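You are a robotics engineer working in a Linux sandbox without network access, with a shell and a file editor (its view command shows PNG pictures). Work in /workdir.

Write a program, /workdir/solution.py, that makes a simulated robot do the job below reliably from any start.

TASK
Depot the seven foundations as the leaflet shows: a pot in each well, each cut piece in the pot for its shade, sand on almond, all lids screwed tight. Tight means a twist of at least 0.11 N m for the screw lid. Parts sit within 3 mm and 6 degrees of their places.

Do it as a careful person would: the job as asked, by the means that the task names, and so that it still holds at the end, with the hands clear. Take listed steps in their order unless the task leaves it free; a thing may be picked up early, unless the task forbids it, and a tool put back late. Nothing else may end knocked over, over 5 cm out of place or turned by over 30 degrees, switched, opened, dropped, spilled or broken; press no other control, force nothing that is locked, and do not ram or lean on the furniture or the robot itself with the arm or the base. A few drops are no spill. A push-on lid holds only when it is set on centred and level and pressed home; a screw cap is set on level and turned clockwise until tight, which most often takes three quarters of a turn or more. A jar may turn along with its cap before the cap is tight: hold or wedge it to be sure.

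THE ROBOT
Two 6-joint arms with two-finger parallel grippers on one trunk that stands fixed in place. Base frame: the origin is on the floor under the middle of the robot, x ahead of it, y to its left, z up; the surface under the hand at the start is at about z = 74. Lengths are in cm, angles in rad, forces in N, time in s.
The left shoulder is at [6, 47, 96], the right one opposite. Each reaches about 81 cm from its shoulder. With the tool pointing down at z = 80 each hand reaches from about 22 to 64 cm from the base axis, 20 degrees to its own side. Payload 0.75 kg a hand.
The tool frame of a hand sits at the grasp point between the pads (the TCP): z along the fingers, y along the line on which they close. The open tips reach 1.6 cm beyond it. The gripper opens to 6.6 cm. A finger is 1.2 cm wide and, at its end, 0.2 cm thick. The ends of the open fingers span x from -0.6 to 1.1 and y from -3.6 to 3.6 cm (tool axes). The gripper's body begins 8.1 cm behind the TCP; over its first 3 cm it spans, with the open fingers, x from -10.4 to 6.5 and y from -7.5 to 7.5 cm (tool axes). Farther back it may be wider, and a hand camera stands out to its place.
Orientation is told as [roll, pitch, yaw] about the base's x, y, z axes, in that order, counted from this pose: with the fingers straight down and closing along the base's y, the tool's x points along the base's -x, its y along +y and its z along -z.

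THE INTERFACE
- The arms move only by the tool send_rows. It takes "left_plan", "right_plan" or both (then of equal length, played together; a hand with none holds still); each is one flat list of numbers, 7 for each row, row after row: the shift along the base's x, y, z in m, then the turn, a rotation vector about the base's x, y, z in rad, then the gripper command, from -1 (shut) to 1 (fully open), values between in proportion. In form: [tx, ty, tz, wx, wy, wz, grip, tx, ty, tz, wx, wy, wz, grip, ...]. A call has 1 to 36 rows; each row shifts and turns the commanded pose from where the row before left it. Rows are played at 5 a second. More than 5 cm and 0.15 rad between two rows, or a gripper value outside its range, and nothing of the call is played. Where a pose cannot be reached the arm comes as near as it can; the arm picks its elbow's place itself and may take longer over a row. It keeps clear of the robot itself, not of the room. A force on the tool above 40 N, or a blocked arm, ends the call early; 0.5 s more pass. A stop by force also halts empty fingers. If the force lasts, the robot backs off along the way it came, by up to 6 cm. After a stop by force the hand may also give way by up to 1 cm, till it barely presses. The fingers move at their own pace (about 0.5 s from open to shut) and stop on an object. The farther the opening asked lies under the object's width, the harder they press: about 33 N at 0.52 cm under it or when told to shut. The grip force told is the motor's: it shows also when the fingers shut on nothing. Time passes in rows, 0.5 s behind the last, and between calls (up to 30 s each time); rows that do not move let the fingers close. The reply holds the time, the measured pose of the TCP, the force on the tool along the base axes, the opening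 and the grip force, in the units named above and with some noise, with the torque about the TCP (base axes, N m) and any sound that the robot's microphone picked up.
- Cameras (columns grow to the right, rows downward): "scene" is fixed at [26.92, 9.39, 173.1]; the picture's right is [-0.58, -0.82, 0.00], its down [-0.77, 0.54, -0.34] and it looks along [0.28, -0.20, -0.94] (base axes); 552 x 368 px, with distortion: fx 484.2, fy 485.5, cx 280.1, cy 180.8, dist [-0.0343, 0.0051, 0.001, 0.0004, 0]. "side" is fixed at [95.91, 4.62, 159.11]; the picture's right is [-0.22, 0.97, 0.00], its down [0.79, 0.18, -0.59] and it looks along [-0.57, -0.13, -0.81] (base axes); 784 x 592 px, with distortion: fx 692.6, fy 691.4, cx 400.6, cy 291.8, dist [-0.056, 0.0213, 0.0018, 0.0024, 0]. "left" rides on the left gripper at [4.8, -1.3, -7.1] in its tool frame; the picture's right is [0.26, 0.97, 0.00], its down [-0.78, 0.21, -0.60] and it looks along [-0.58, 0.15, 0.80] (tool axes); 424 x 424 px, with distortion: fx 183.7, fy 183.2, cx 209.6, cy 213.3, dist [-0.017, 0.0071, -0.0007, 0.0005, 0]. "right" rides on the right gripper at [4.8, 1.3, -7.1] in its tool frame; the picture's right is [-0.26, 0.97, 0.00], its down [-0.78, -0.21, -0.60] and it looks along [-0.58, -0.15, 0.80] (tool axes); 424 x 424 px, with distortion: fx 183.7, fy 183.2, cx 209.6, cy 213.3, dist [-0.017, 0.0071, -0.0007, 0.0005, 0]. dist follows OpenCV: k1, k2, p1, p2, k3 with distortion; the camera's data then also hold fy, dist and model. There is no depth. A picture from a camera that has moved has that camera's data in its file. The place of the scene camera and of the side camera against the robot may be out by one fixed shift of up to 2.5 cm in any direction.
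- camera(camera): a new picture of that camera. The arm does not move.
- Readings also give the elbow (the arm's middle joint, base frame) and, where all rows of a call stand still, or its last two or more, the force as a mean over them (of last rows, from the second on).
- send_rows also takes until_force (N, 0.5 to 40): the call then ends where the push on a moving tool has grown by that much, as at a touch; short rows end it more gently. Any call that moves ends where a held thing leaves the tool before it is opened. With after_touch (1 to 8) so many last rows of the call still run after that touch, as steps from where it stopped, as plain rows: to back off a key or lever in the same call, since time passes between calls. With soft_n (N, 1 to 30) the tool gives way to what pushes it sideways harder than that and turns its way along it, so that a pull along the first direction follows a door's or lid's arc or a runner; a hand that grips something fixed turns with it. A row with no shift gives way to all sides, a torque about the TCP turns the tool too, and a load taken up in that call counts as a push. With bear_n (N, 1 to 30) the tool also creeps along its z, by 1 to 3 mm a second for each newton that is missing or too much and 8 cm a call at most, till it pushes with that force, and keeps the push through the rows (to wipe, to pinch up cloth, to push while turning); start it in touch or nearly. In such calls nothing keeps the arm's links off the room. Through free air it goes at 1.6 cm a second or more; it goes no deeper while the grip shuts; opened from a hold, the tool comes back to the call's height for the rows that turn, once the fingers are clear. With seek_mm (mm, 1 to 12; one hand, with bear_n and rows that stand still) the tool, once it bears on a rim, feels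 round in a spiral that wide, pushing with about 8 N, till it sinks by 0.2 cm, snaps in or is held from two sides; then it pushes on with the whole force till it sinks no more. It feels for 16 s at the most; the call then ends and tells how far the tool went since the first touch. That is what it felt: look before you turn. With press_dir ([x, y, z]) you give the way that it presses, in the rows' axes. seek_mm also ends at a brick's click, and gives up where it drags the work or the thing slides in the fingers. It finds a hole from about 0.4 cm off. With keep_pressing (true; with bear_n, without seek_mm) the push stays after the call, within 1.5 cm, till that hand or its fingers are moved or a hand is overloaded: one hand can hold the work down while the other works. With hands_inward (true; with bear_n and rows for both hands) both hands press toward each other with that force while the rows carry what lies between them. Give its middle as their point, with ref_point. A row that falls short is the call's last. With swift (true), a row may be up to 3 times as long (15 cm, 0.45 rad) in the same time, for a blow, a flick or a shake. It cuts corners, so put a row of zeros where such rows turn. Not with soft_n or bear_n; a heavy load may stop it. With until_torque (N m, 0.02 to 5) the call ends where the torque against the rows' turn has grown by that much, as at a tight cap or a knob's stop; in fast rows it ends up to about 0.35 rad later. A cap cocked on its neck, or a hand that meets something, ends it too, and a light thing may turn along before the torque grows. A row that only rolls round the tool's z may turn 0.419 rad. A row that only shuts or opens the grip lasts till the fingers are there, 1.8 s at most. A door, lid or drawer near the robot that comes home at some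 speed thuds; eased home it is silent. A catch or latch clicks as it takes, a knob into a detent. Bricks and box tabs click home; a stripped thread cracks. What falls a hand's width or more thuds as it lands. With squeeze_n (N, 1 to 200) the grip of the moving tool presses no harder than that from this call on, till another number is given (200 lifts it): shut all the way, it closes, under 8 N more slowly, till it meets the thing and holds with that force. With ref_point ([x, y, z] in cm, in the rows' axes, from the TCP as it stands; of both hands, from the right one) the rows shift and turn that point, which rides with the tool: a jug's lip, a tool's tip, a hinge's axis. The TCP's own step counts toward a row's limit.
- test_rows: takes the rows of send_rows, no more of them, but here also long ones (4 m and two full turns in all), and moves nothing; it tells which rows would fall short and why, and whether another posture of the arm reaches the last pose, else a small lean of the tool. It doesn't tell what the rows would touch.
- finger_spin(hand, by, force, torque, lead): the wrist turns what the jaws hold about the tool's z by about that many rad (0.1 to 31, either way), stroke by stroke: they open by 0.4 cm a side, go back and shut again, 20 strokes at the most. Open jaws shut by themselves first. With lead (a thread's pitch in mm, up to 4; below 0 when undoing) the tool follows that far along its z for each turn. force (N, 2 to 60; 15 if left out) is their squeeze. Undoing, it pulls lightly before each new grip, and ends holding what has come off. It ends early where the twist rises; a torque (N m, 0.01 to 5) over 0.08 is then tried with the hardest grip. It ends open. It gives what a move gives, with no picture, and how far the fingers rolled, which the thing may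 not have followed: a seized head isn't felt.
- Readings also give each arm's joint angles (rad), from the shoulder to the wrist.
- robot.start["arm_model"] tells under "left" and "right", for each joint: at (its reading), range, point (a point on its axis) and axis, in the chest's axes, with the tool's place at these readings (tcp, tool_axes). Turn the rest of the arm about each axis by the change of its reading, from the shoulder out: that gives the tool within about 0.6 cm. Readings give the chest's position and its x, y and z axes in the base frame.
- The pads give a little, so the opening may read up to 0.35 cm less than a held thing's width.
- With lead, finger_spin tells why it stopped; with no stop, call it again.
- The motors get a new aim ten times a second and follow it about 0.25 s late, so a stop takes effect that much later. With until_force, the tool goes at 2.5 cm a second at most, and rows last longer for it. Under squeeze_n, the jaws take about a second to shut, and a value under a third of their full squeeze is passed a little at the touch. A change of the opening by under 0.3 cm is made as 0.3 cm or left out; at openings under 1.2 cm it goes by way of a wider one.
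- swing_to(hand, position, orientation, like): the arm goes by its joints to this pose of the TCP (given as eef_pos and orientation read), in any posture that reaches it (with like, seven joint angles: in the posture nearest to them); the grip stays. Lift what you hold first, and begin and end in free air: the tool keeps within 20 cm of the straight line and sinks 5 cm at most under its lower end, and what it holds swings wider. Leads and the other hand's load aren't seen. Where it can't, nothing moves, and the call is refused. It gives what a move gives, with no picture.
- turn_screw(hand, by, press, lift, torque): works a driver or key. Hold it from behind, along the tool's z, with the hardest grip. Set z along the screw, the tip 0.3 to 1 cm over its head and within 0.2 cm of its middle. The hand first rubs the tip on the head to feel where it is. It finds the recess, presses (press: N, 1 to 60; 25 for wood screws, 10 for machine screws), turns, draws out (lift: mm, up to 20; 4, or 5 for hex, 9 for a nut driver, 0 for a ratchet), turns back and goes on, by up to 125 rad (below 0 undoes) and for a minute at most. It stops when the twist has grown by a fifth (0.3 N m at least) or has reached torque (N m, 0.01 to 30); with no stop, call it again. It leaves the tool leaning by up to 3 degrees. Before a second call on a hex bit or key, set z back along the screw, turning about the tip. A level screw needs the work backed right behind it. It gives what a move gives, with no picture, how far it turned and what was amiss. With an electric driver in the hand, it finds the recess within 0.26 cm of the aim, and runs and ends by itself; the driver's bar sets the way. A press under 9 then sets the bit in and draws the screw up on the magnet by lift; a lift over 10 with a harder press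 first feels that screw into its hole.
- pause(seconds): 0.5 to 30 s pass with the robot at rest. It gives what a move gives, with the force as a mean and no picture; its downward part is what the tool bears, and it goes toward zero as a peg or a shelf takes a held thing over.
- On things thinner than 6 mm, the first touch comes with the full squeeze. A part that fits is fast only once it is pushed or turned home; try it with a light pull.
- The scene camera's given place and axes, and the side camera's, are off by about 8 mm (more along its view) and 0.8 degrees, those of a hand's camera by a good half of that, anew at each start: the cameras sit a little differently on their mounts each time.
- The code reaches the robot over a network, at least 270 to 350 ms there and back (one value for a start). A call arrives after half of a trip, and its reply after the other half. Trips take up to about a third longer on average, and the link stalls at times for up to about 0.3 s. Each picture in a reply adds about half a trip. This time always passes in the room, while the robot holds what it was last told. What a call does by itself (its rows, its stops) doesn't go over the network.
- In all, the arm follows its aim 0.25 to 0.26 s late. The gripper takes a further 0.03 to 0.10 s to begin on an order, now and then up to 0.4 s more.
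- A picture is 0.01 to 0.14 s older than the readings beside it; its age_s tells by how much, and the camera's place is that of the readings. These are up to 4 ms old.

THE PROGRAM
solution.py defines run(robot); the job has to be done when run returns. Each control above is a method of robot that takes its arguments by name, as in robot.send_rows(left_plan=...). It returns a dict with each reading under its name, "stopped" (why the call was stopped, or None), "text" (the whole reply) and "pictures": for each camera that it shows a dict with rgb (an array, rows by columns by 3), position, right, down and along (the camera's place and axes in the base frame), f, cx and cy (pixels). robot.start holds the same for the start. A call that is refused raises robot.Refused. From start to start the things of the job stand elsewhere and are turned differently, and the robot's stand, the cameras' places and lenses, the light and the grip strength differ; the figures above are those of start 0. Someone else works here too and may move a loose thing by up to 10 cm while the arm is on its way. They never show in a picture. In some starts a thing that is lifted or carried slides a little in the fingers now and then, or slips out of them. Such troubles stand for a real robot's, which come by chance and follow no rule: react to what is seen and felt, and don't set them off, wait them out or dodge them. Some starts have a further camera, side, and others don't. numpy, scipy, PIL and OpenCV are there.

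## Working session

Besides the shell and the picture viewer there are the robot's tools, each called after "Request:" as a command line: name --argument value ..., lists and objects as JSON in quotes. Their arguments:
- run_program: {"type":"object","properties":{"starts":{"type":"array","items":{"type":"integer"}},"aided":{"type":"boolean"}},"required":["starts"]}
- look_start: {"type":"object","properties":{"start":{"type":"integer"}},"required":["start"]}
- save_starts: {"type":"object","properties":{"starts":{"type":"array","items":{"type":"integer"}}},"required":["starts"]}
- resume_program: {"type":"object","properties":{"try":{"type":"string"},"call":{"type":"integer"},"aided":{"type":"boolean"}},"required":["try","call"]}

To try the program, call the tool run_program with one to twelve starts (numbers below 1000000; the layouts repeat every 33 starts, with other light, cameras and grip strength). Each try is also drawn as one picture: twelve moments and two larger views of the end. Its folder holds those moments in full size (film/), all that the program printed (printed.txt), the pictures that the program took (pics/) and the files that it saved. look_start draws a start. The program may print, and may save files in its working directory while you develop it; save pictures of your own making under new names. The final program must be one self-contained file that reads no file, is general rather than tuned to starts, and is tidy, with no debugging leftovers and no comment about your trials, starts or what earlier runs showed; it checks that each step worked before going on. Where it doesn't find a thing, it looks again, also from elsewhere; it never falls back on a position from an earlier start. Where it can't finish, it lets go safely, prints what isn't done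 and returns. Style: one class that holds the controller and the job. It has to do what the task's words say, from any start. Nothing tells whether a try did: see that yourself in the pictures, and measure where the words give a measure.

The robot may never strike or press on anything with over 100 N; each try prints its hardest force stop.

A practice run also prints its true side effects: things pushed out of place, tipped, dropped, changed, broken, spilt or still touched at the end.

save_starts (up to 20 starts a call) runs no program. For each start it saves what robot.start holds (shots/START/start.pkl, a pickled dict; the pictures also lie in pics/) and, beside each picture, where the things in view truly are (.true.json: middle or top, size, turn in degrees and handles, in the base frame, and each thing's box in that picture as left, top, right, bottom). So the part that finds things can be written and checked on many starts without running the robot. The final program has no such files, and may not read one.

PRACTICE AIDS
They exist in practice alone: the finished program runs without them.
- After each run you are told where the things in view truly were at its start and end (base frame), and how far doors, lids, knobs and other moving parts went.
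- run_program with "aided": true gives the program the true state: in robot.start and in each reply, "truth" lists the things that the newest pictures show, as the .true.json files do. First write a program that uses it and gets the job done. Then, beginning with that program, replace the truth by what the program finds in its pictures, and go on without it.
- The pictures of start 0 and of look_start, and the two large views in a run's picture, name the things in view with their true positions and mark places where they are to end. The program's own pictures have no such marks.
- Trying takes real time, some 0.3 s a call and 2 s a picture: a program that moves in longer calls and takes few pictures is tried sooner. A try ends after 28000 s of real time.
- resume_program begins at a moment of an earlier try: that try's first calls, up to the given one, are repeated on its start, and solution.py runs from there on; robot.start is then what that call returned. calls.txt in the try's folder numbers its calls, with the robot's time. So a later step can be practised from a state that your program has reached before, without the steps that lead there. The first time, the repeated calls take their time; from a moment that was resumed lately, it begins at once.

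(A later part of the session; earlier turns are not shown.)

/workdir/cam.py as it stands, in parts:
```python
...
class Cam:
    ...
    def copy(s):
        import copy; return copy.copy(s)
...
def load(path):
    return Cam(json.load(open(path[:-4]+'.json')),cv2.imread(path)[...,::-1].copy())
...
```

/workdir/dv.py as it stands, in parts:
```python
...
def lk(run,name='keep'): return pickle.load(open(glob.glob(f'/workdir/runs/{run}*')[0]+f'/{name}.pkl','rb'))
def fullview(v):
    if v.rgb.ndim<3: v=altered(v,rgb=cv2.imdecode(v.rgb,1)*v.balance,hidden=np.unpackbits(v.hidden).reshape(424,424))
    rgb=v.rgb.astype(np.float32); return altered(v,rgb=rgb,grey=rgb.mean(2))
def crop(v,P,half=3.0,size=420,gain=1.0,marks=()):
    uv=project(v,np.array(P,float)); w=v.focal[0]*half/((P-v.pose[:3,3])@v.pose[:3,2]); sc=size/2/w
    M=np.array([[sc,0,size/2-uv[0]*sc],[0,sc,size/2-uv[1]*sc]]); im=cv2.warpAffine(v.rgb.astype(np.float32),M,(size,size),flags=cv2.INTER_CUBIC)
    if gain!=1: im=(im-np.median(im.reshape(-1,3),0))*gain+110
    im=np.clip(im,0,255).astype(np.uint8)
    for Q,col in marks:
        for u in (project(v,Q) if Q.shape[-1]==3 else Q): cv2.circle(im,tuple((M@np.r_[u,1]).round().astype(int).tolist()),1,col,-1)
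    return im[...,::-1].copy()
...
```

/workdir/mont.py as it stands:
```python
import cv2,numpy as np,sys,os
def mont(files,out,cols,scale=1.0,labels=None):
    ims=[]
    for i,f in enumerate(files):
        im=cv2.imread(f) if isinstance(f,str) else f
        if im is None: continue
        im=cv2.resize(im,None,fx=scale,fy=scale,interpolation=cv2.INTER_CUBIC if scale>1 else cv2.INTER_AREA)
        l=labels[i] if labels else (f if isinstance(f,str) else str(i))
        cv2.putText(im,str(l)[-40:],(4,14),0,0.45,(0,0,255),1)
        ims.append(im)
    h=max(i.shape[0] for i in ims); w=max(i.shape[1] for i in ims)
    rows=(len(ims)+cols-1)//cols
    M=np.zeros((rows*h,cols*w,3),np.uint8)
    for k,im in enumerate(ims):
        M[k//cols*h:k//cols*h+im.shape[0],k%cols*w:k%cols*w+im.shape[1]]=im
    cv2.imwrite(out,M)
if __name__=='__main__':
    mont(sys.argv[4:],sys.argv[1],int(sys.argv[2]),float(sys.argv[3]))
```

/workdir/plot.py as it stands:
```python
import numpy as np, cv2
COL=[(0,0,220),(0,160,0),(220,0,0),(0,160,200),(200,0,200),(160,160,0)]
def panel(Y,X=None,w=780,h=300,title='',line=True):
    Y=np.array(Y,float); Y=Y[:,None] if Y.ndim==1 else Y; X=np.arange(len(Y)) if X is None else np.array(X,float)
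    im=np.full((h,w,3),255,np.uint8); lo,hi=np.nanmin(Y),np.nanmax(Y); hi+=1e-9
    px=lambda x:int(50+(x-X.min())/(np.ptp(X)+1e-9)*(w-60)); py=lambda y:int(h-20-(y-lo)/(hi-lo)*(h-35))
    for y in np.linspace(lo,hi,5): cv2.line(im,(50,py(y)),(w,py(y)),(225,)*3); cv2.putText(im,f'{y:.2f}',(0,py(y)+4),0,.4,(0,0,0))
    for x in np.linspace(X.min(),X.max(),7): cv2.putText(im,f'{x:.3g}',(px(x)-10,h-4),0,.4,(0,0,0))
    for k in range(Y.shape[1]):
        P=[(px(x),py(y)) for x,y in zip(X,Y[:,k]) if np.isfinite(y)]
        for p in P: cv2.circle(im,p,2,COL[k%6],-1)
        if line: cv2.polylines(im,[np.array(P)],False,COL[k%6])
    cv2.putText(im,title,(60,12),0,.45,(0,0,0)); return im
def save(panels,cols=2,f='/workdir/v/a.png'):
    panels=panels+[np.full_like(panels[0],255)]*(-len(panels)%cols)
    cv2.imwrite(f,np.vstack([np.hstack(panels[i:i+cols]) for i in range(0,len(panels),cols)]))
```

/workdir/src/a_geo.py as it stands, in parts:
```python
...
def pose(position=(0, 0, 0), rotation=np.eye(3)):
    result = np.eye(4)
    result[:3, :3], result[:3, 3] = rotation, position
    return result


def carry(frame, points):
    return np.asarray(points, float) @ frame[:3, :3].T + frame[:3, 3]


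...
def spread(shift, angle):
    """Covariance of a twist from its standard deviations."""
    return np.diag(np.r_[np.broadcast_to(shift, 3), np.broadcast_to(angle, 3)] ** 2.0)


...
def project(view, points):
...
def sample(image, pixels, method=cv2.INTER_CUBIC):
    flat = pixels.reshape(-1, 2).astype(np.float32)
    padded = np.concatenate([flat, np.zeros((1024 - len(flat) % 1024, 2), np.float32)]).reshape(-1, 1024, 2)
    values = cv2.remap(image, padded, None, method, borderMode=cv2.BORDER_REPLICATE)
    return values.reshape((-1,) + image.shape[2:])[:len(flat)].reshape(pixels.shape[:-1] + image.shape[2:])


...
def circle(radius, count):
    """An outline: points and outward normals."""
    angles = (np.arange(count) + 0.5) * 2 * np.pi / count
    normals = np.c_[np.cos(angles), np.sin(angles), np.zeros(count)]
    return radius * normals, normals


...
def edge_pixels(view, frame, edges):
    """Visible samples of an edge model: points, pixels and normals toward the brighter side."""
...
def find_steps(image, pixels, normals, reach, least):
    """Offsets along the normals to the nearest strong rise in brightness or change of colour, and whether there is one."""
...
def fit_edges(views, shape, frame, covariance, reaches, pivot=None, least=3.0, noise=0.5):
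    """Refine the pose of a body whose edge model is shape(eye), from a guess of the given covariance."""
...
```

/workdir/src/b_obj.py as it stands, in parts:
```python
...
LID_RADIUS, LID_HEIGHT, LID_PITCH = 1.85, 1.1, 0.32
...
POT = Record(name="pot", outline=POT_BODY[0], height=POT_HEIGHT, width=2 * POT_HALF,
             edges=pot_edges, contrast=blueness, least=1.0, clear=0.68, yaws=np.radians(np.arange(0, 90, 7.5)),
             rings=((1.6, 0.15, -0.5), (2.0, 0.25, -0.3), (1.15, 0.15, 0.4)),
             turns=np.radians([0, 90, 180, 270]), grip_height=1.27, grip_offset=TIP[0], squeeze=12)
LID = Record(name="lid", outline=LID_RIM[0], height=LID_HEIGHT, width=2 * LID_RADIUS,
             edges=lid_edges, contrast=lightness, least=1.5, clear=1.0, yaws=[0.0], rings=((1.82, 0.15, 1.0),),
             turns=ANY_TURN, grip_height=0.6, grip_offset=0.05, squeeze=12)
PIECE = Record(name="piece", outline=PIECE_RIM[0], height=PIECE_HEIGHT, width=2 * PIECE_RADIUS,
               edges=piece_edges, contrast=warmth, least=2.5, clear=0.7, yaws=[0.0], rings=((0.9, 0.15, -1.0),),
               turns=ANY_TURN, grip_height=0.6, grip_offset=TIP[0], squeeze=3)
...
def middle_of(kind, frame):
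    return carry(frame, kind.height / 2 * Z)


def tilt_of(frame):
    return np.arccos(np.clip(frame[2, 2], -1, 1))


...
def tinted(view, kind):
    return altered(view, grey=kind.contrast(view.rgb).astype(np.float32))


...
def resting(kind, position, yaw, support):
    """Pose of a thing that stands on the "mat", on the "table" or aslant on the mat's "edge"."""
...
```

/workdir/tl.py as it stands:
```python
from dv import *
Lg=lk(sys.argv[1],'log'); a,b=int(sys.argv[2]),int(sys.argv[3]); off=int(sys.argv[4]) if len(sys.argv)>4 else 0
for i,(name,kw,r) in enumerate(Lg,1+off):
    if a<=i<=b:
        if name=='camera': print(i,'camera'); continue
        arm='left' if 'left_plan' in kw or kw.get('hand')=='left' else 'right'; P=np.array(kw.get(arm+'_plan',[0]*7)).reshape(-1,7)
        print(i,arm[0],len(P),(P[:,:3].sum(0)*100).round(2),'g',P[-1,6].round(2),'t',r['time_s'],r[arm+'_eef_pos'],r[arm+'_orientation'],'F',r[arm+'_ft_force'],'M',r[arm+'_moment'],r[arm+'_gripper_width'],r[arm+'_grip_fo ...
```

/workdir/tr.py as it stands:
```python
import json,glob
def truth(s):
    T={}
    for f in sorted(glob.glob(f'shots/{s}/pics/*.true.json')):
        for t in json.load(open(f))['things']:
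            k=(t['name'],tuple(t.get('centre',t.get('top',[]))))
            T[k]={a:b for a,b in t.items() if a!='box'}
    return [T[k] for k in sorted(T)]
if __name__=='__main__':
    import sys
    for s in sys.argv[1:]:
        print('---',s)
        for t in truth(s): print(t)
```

View /workdir/v/a.png

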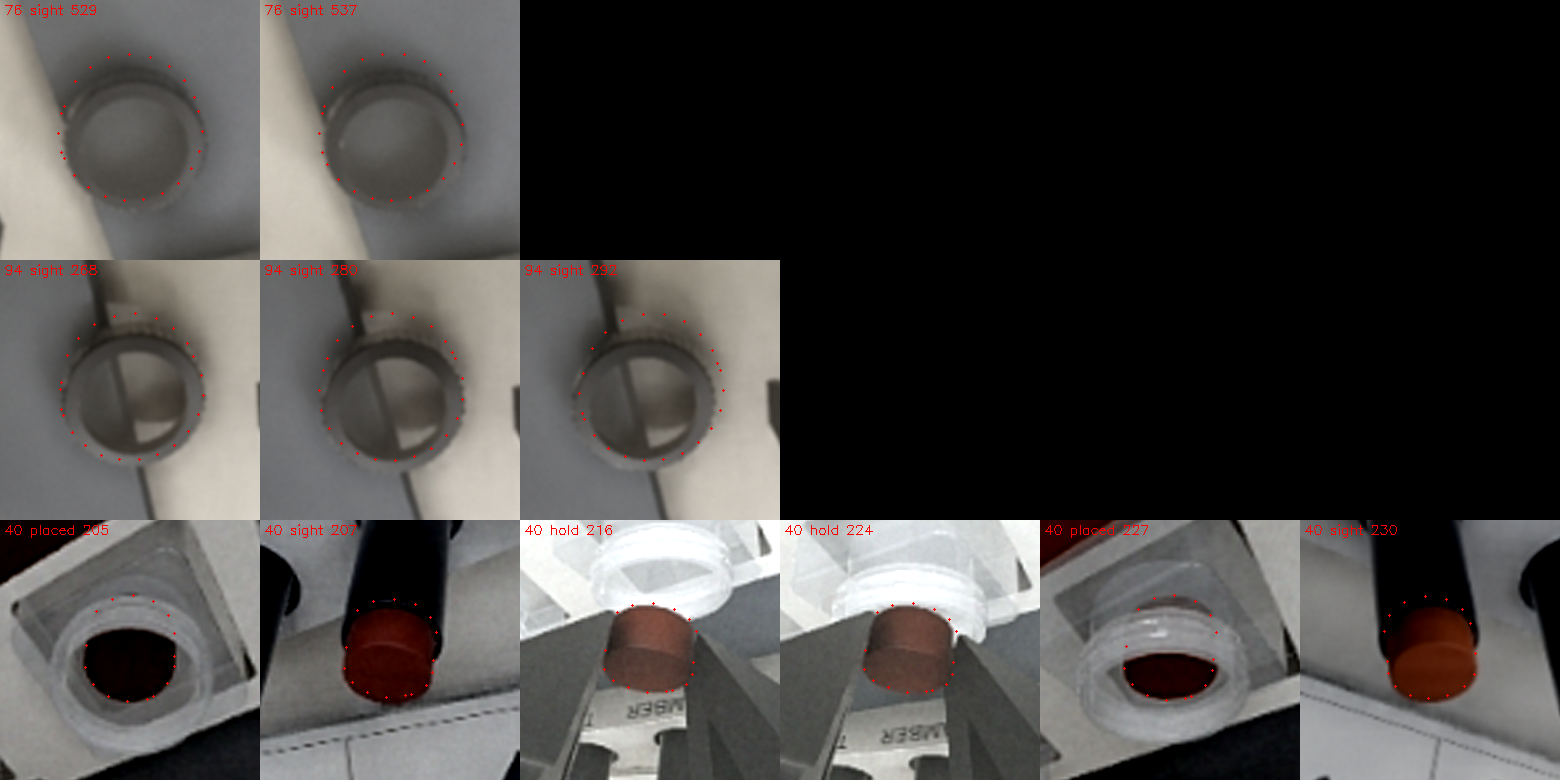

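```bash
cd /workdir && cat > t46.py <<'E'
from dv import *
# gallery: label kind per run, distinct places
label,kn,per=sys.argv[1],sys.argv[2],int(sys.argv[3]); size=int(sys.argv[4]); runs=sys.argv[5:]
KD={'pot':POT,'lid':LID,'piece':PIECE}; o=[];L=[]
for run in runs:
    seen=[]
    for l,v,k,T,n in lk(run)['notes']:
        if l!=label or k!=kn or any(norm(T[:2,3]-s)<1.5 for s in seen) or len(seen)>=per: continue
        seen.append(T[:2,3]); v=fullview(v); o.append(crop(v,middle_of(KD[k],T),2.8 if kn!='piece' else 1.9,size,1.6)); L.append(f'{run[-2:]} {n}')
mont(o,'v/a.png',1600//size,labels=L)
E
python t46.py sight lid 5 200 020_start{34,40,51,55,76,87,94}
```

```text
(no output)
```

View /workdir/v/a.png

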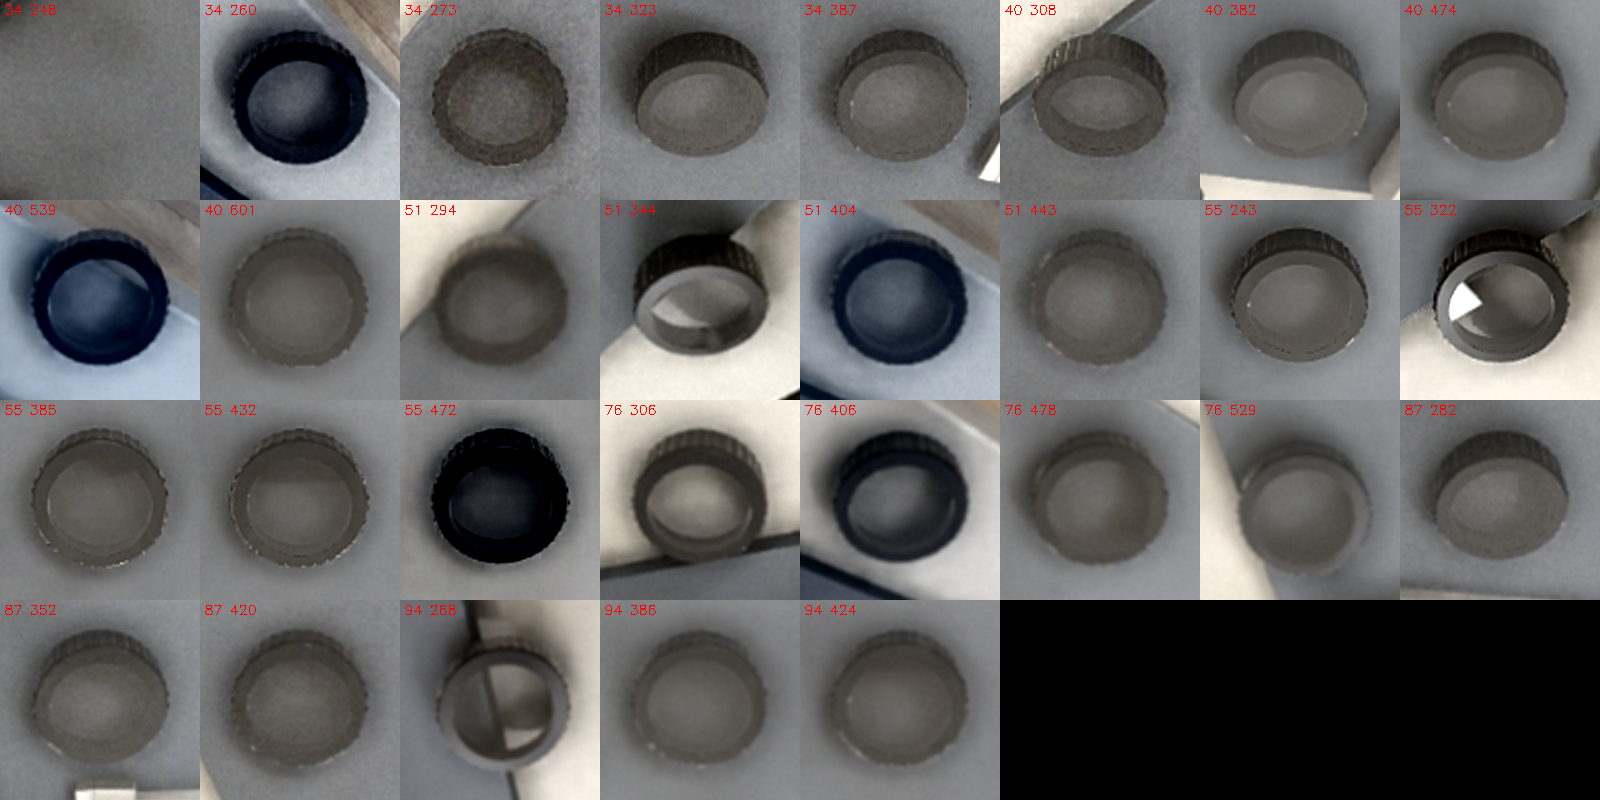

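```bash
cd /workdir && cat > t47.py <<'E'
from dv import *
from plot import *
P=[]
S=[]
for run in ['020_start%d'%s for s in (34,40,51,55,76,87,94)]:
    for l,v,k,T,n in lk(run)['notes']:
        if k=='lid' and l in('sight','hold','rest'): S.append((run[-2:],l,n,v,T))
pickle.dump(S,open('lids.pkl','wb'))
rs=np.arange(0.9,2.4,0.02)
for lab in ('sight','hold','rest'):
  for name,angs in (('near',np.radians(np.arange(-40,41,4))),('far',np.radians(np.arange(140,221,4)))):
    Y=[]
    for r,l,n,v,T in S:
        if l!=lab or (r,n) in (('34',248),) or (lab=='sight' and r in('76','94') and n>500): continue
        v=fullview(v); e=carry(inv(T),v.pose[:3,3]); a0=np.arctan2(e[1],e[0])
        pts=np.stack([rs[:,None]*np.cos(a0+angs),rs[:,None]*np.sin(a0+angs),np.full((len(rs),len(angs)),LID_HEIGHT)],-1)
        pr=np.log(sample(v.grey,project(v,carry(T,pts)))+5).mean(1); g=np.gradient(pr); Y.append(g/(np.abs(g).max()))
    Y=np.array(Y); P.append(panel(np.percentile(Y,[20,50,80],axis=0).T,rs,title=f'{lab} {name} n={len(Y)}'))
save(P)
E
python t47.py
```

```text
(no output)
```

View /workdir/v/a.png

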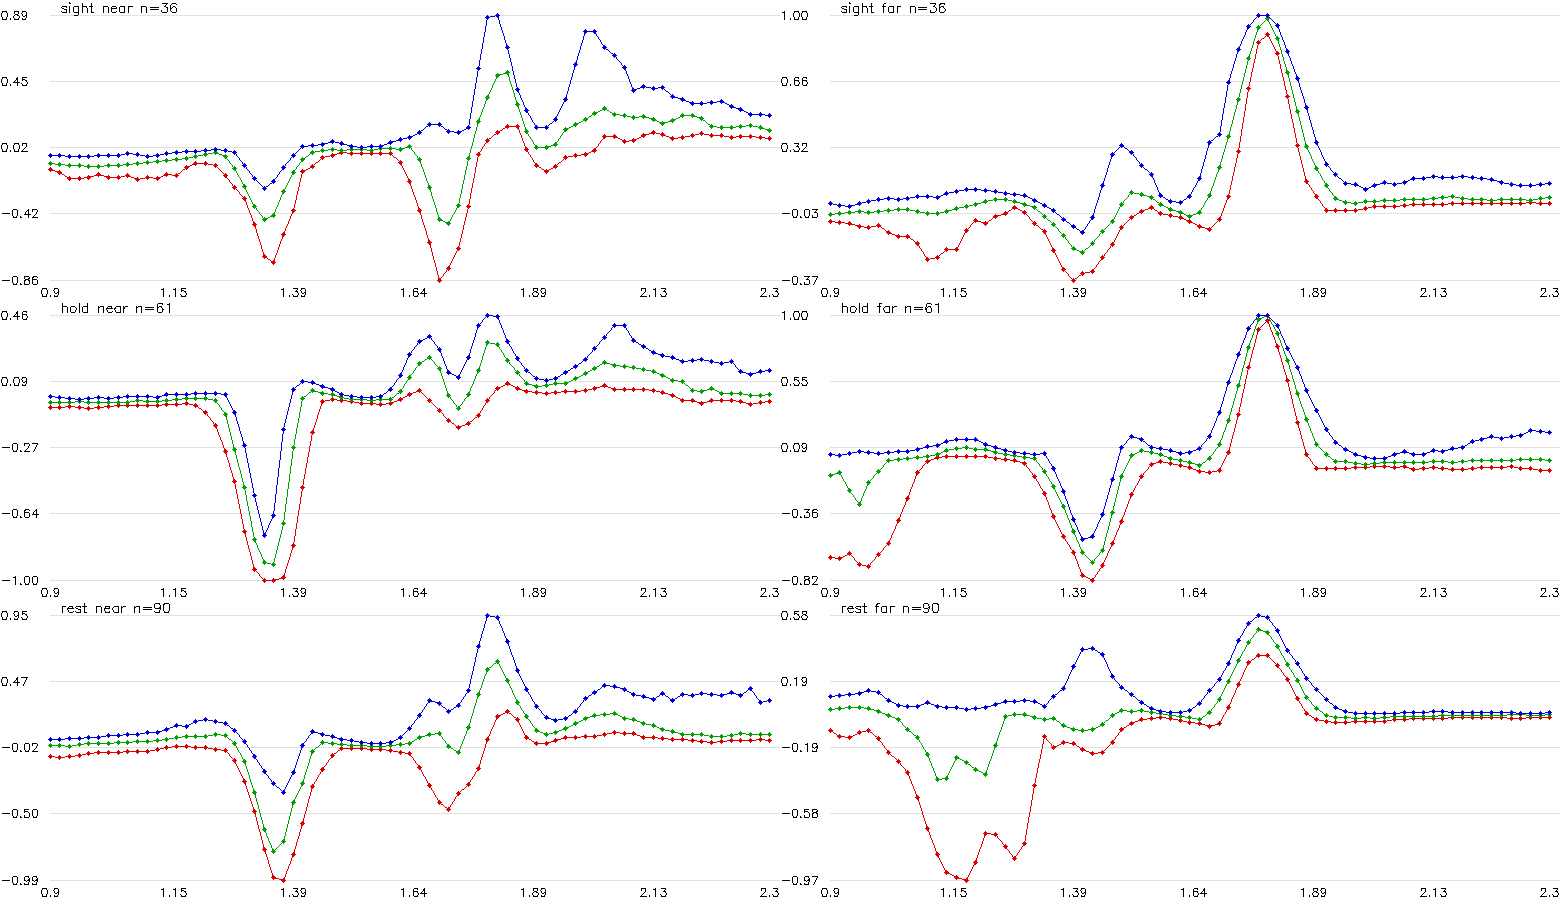

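```bash
cd /workdir && cat > t48.py <<'E'
from dv import *
S=pickle.load(open('lids.pkl','rb'))
def groups(eye,Rw,Rt,Rr,zb):
    pw,nw=circle(Rw,48); W=np.c_[pw+LID_HEIGHT*Z,np.cross(Z,nw),-nw]
    pt,nt=circle(Rt,64); Tt=np.c_[pt+LID_HEIGHT*Z,np.cross(Z,nt),nt]
    pb,nb=circle(Rr,64); B=np.c_[pb+zb*Z,np.cross(Z,nb),nb-Z]
    f=lambda E:(E[:,:2]@eye[:2])/norm(E[:,:2],axis=1)/norm(eye[:2])
    Tn=Tt.copy(); Tn[:,6:]*=-1
    return dict(wn=W[f(W)>.5],ws=W[abs(f(W))<=.5],wf=W[f(W)<-.5],tf=Tt[f(Tt)<-.6],ts=Tt[(f(Tt)>=-.6)&(f(Tt)<0.1)],tn=Tn[f(Tn)>.7],bn=B[f(B)>.75],bs=B[(f(B)>.35)&(f(B)<=.75)])
par=(1.38,1.75,1.82,0.09)
for lab in ('sight','hold','rest'):
    R={};D=[]
    for r,l,n,v,T in S:
        if l!=lab or (r,n) in (('34',248),): continue
        v=tinted(fullview(v),LID)
        if lab=='sight':
            if tilt_of(T)>0.03: continue
            T=resting(LID,T[:3,3],0,'mat' if T[2,3]>74.4 else 'table')
        sh=lambda e:np.concatenate([g for k,g in groups(e,*par).items() if k in (('wn','ws','wf','tf') if lab!='rest' else ('wn','ws','tf','ts'))])
        fit=fit_edges([v],sh,T,spread((.2,.2,.001 if lab=='sight' else .2),.001),(3,2,1.5,1.5),middle_of(LID,T),1.0)
        if fit.share<0.6: continue
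        e=carry(inv(T),v.pose[:3,3]); u=e*(1,1,0)/norm(e[:2]); d=T[:3,:3].T@fit.twist[:3]; D.append([d@u,d@np.cross(Z,u),d[2],fit.share])
        for k,E in groups(carry(inv(fit.pose),v.pose[:3,3]),*par).items():
            pts,pix,nr,seen=edge_pixels(v,fit.pose,E)
            if len(pts)<3: continue
            off,ok=find_steps(v.grey,pix,nr,2,1.0)
            rad=E[seen,:3]*(1,1,0); rad=rad/norm(rad,axis=1)[:,None]@fit.pose[:3,:3].T
            g=((project(v,pts+1e-3*rad)-pix)*nr).sum(1)/1e-3
            if ok.sum()>2: R.setdefault(k,[]).append((np.median((off/g)[ok]),ok.mean()))
    D=np.array(D); print(lab,len(D),'shift to eye/side/z mm',(np.median(D[:,:3],0)*10).round(2),(D[:,:3].std(0)*10).round(2),'share',D[:,3].mean().round(2))
    for k,a in R.items(): a=np.array(a); print('   ',k,len(a),'dr mm',(np.percentile(a[:,0],[16,50,84])*10).round(2),'found',a[:,1].mean().round(2))
E
python t48.py
```

```text
sight 26 shift to eye/side/z mm [-0.78  0.28  0.  ] [0.36 0.26 0.  ] share 0.75
    wn 26 dr mm [-0.    0.05  0.23] found 0.85
    ws 26 dr mm [0.09 0.26 0.33] found 0.82
    wf 26 dr mm [-0.31  0.02  0.09] found 0.83
    tf 26 dr mm [0.06 0.15 0.38] found 0.92
    ts 26 dr mm [0.06 0.29 0.67] found 0.81
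    tn 25 dr mm [-0.14 -0.    0.18] found 0.82
    bn 26 dr mm [0.2  0.34 0.59] found 0.86
    bs 26 dr mm [-0.42  0.14  0.42] found 0.77
hold 59 shift to eye/side/z mm [-0.18 -0.06  0.49] [0.47 0.11 0.51] share 0.89
    wn 59 dr mm [-0.1  -0.05 -0.03] found 0.95
    ws 59 dr mm [0.15 0.24 0.29] found 0.92
    wf 59 dr mm [-0.26 -0.01  0.07] found 0.96
    tf 59 dr mm [-0.1  -0.05  0.04] found 0.94
    ts 59 dr mm [-0.05  0.08  0.2 ] found 0.92
    tn 45 dr mm [-0.27  0.22  0.35] found 0.54
    bn 59 dr mm [-0.08  0.08  0.26] found 0.79
    bs 59 dr mm [-0.11  0.08  0.26] found 0.85
rest 81 shift to eye/side/z mm [ 0.23 -0.02  1.16] [0.29 0.07 0.44] share 0.81
    wn 81 dr mm [-0.03 -0.01  0.01] found 0.9
    ws 81 dr mm [-0.18 -0.03  0.06] found 0.75
    wf 48 dr mm [-1.38 -0.24  0.07] found 0.62
    tf 81 dr mm [-0.07 -0.04 -0.  ] found 0.95
    ts 81 dr mm [0.01 0.1  0.21] found 0.93
    bn 81 dr mm [-0.29 -0.09  0.01] found 0.86
    bs 78 dr mm [-0.55 -0.22  0.01] found 0.71
    tn 50 dr mm [-0.53 -0.31  0.18] found 0.76
```

```bash
cd /workdir && python t46.py sight piece 7 200 020_start{34,40,51,87,94}; for r in 34 40 51 55 76 87 94; do echo == $r; awk '/checkpoint pots/{f=1} /checkpoint pieces/{f=0} f' runs/020_start$r/out.txt | grep -E 'sight|grip|hold' | awk '{ if ($1=="sight") printf "| s%s ", $2; else if ($1=="grip") printf "g%s ", $2; else printf "h%s ", $2}'; echo; done
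```

```text
== 34
| s0.82 g1.86 h0.47 h0.55 | s0.99 g1.72 h0.24 h1.06 | s1.01 g1.8 h0.33 h0.49 | s1.65 g1.92 h1.3 h1.42 | s1.57 g1.84 h1.55 h1.58 | s1.51 g1.72 h1.11 h1.11 | s1.49 g1.72 h1.02 h0.82 
== 40
| s0.87 g1.88 h0.35 h0.09 | s0.96 g1.78 h1.39 h1.37 | s0.97 g1.68 h0.39 h0.37 | s1.19 g1.88 h1.13 h0.98 | s1.11 g1.82 h0.88 h0.99 | s0.99 g1.82 h0.98 h0.9 | s1.33 g1.88 h0.75 h0.78 
== 51
| s1.09 g1.86 h1.23 h1.17 | s1.16 g1.91 h1.46 h1.26 | s0.69 | s1.02 g2.16 | s1.39 g1.91 h1.04 h1.08 | s1.49 g1.68 h1.21 h1.43 | s1.5 g1.91 h0.69 h0.74 
== 55
| s1.31 g1.74 h1.53 h1.45 | s1.33 g1.79 h1.5 h1.63 | s1.63 g1.79 h1.16 h1.16 | s1.62 g1.79 h1.2 h1.5 | s1.51 g1.9 h1.12 h1.07 | s1.2 g1.79 h0.77 h0.77 
== 76
| s0.93 g1.69 h0.47 h0.27 | s0.79 g1.73 h0.54 h0.29 | s1.41 g1.92 h1.46 h1.63 | s1.55 g1.93 h1.05 h1.12 | s1.57 g1.71 h1.14 h1.07 | s1.52 g1.81 h0.77 h0.91 
== 87
| s0.89 g2.12 h0.39 h1.22 | s0.92 g1.88 h0.78 h0.93 | s0.24 | s0.24 | s0.19 | s1.57 g1.84 h1.11 h1.14 | s1.45 g2.0 h1.11 h0.75 
== 94
| s1.05 g1.87 h0.03 h0.17 | s1.3 g1.97 h1.36 h1.54 | s0.48 | s0.61 | s0.96 g2.07 h0.56 h0.48 | s0.83 g1.73 h0.33 h0.27 | s1.45 g1.9 h0.79 h0.75 
```

View /workdir/v/a.png

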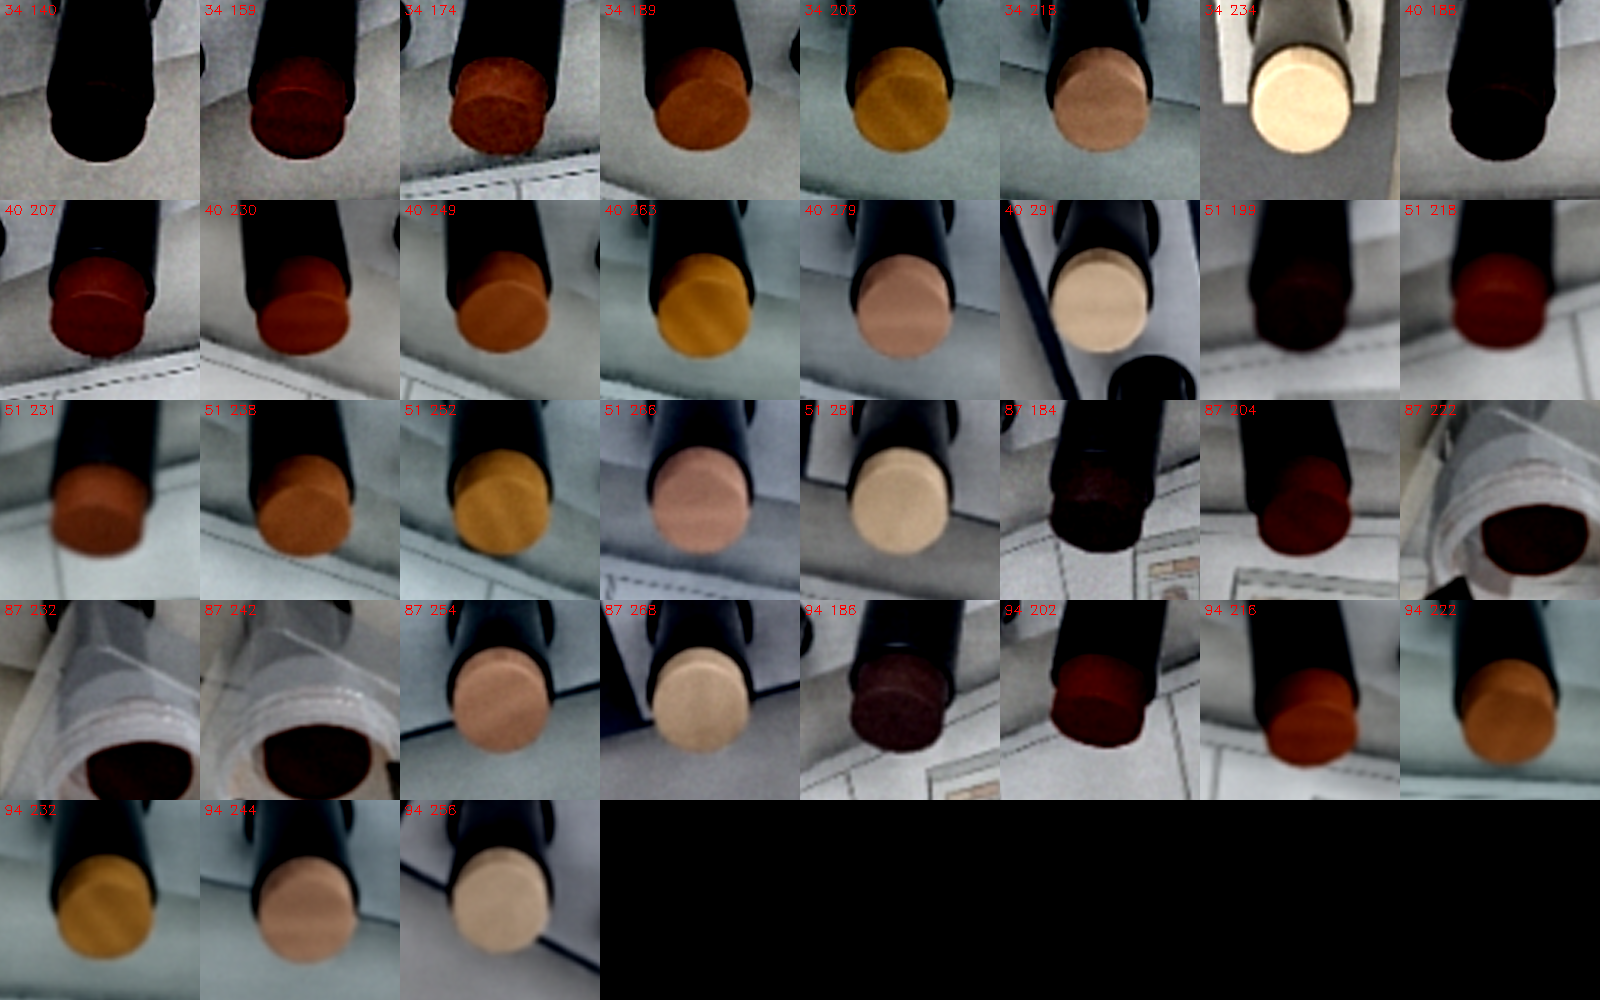

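```bash
cd /workdir && for r in 40 87; do awk '/checkpoint pots/{f=1} /checkpoint pieces/{f=0} f' runs/020_start$r/out.txt | sed -n 9,16p | cut -c1-150; done; python tl.py 020_start40 222 227 | cut -c1-200;  python - <<'E'
import pickle,collections
A=pickle.load(open('/workdir/all_truth.pkl','rb'))
print(type(A), len(A))
C=collections.defaultdict(collections.Counter)
for s,T in (A.items() if isinstance(A,dict) else enumerate(A)):
    T=T.values() if isinstance(T,dict) else T
    for t in T:
        if 'cut' in t['name']: C[t['name']][(tuple(t['size']),t.get('centre',[0,0,0])[2])]+=1
for k,v in C.items(): print(k,dict(v))
E
grep -h "rest\|open" runs/022_start34/out.txt | cut -c1-170 | head -12
```

```text
pick piece left 27 [ 9.6 10.  81. ] call 205
   sight 0.96 [ 0.02 -0.02  0.03] 31
   grip 1.78 0.1 [ 0.07 -0.03  0.02]
   hold 1.39 [-0.06  0.   -0.22 -0.   -0.01  0.  ] 63 [ 0.04 -0.05 -0.07]
   hold 1.37 [-0.05  0.01 -0.2  -0.   -0.01  0.  ] 55 [ 0.03 -0.02 -0.08]
   at [ 0.17 -0.04  0.24] call 224
   piece chestnut 0.7 [ 0.04 -0.26] pot [ 0.04 -0.03]
pick piece right 33 [ 9.6  5.  81. ] call 227
pick piece right 27 [ 9.6 10.  81. ] call 201
   sight 0.92 [0.04 0.01 0.04] 38
   grip 1.88 0.4 [0.04 0.06 0.13]
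   hold 0.78 [-0.03 -0.01 -0.15  0.   -0.01 -0.  ] 33 [-0.04 -0.02 -0.07]
   hold 0.93 [-0.04 -0.   -0.18  0.   -0.01 -0.  ] 35 [ 0.02  0.   -0.06]
   at [-0.08  0.04  0.14] call 217
   piece chestnut 0.42 [-0.   -0.01] pot [-0.02 -0.04]
pick piece right 18 [ 9.6  5.  81. ] call 220
222 l 3 [ 0.01 -0.02  0.13] g -1.0 t 456.6 [47.43, 3.65, 79.64] [0.032, -0.484, -0.855] F [2.5, -1.2, 1.9] M [-0.15, -0.09, 0.01] 1.72 3.8 
223 l 3 [-0.1  -0.01 -0.14] g -1.0 t 458.1 [47.5, 3.68, 79.62] [0.031, -0.489, -0.86] F [5.5, -4.2, 3.2] M [0.13, 0.14, 0.01] 1.72 4.1 
224 camera
225 l 1 [0. 0. 0.] g -0.21 t 460.0 [47.53, 3.71, 79.76] [0.033, -0.491, -0.864] F [5.3, -3.4, 3.7] M [0.03, 0.11, -0.01] 2.57 0.1 
226 l 5 [ 0.39 -0.24  4.53] g -0.21 t 461.8 [47.18, 3.7, 82.45] [0.037, -0.48, -0.871] F [2.8, -2.2, -3.5] M [-0.15, -0.08, 0.03] 2.61 0.1 
227 camera
<class 'dict'> 33
open     [-0.9 -0.2  1.1] [ 3. -5.] Fz -0.5 3.84 pot(0 1 4) 0/0 alm(0 1 2) -90/0 san(-2 1 11) 16/0
rest 0.8 [-0.04 -0.01 -0.39  0.   -0.01  0.  ] pot(0 1 4) 0/0 alm(0 1 2) -90/0 san(-2 1 11) 16/0
open     [ 0.6 -0.3  2.9] [ 9. -3.] Fz 0.8 3.8 pot(1 1 11) -18/0 alm(2 1 9) -108/0 san(0 2 18) -1/0
rest 0.41 [ 0.04 -0.03 -0.41  0.    0.    0.  ] pot(1 1 11) -18/0 alm(2 1 9) -108/0 san(0 2 18) -1/0
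open     [ 0.6 -0.6  1.6] [-0.  0.] Fz -0.5 3.82 pot(-1 0 4) -180/0 hon(0 -1 2) -74/0 lid(-1 0 18) -77/0
rest 0.83 [-0.02 -0.02 -0.32  0.    0.   -0.  ] pot(-1 0 4) -180/0 hon(0 -1 2) -74/0 lid(-1 0 18) -77/0
open     [-0.8  0.   0.8] [ 8. -5.] Fz 0.2 3.84 pot(0 1 4) -179/0 hon(2 0 2) -72/0 lid(0 1 18) -99/0
rest 0.83 [-0.03  0.02 -0.27  0.   -0.    0.  ] pot(0 1 4) -179/0 hon(2 0 2) -72/0 lid(0 1 18) -99/0
open     [-1.   0.2  0. ] [-4. -1.] Fz 1.8 3.82 pot(7 9 11) 154/0 hon(8 8 9) -100/0 lid(7 9 25) -127/0
rest 0.26 [ 0.02  0.01 -0.31  0.    0.    0.  ] pot(7 9 11) 154/0 hon(8 8 9) -100/0 lid(7 9 25) -127/0
open     [0.6 0.2 2.7] [  5. -12.] Fz 0.5 3.88 pot(0 1 4) 0/0 tof(0 -0 2) -90/0 lid(0 1 18) 60/0
rest 0.87 [ 0.02 -0.05 -0.36  0.   -0.01  0.  ] pot(0 1 4) 0/0 tof(0 -0 2) -90/0 lid(0 1 18) 60/0Traceback (most recent call last):
  File "<stdin>", line 8, in <module>
IndexError: only integers, slices (`:`), ellipsis (`...`), numpy.newaxis (`None`) and integer or boolean arrays are valid indices
```

```bash
cd /workdir && cat t40.py | head -50; python t40.py 2>&1 | tail -30 | cut -c1-200
```

```text
from dv import *
from scipy.optimize import least_squares
np.set_printoptions(precision=1,suppress=True,linewidth=200)
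def grav(q):
    h=[carry(forward(q+s),-10*Z)[2] for s in np.r_[np.zeros((1,6)),1e-4*np.eye(6)]]; return (h[0]-np.array(h[1:]))/1e-4
def model(r,p,kind):
    dq=p[:6].copy(); T=np.eye(4)
    if 'g' in kind: dq[1:5]+=p[9:13]*r.g[1:5]/np.array([40,30,10,10])
    if 'b' in kind: dq[3:5]+=p[13:15]*np.tanh(r.g[3:5]/0.7)
    if 'm' in kind: T=pose(p[15:18],turn(p[18:21]))
    B=r.base
    if 't' in kind: B=nudge(B,np.r_[0,0,0,p[21:23],0])
    return shifted(B@forward(r.q+dq),p[6:9])@T
SD=np.r_[[.05]*6,[2.5]*3,[.02]*4,[.01]*2,[.1]*3,[.005]*3,.01,.01]
def lin(R,kind):
    p=np.zeros(23)
    for it in range(4):
        H=np.diag(1/SD**2); g=-p/SD**2; res=[]
        for r in R:
            e=twist_between(model(r,p,kind),r.tool); J=jacobian(lambda x:model(r,x,kind),p)
            W=inv(inv(r.info+1e-3*np.eye(6))+spread(.03,.002)); d=e@W@e; w=1/(1+d/25) if it else 1
            H+=w*J.T@W@J; g+=w*J.T@W@e; res.append((e,d))
        p=p+np.linalg.solve(H,g)
    return p,res
if __name__=='__main__':
  for s in map(int,sys.argv[2:]):
    A=pickle.load(open(f'/tmp/reg{s}.pkl','rb'))
    for a in('left','right'):
        R=[r for r in A if r.arm==a and r.matched>70 and r.share>.6]
        for r in R: r.g=grav(r.q)
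        for kind in sys.argv[1].split(','):
            p,res=lin(R,kind); E=np.array([e for e,d in res])*[10,10,10,1e3,1e3,1e3]
            print(s,a[0],kind.ljust(4),len(R),'chi',np.median([d for e,d in res]).round(1),'rms',np.sqrt((E**2).mean(0)),'|',p[9:13]*1e3 if 'g' in kind else '',p[13:15]*1e3 if 'b' in kind else '',p[15:21]*[10,10,10,1e3,1e3,1e3] if 'm' in kind else '',p[21:]*1e3 if 't' in kind else '')
```

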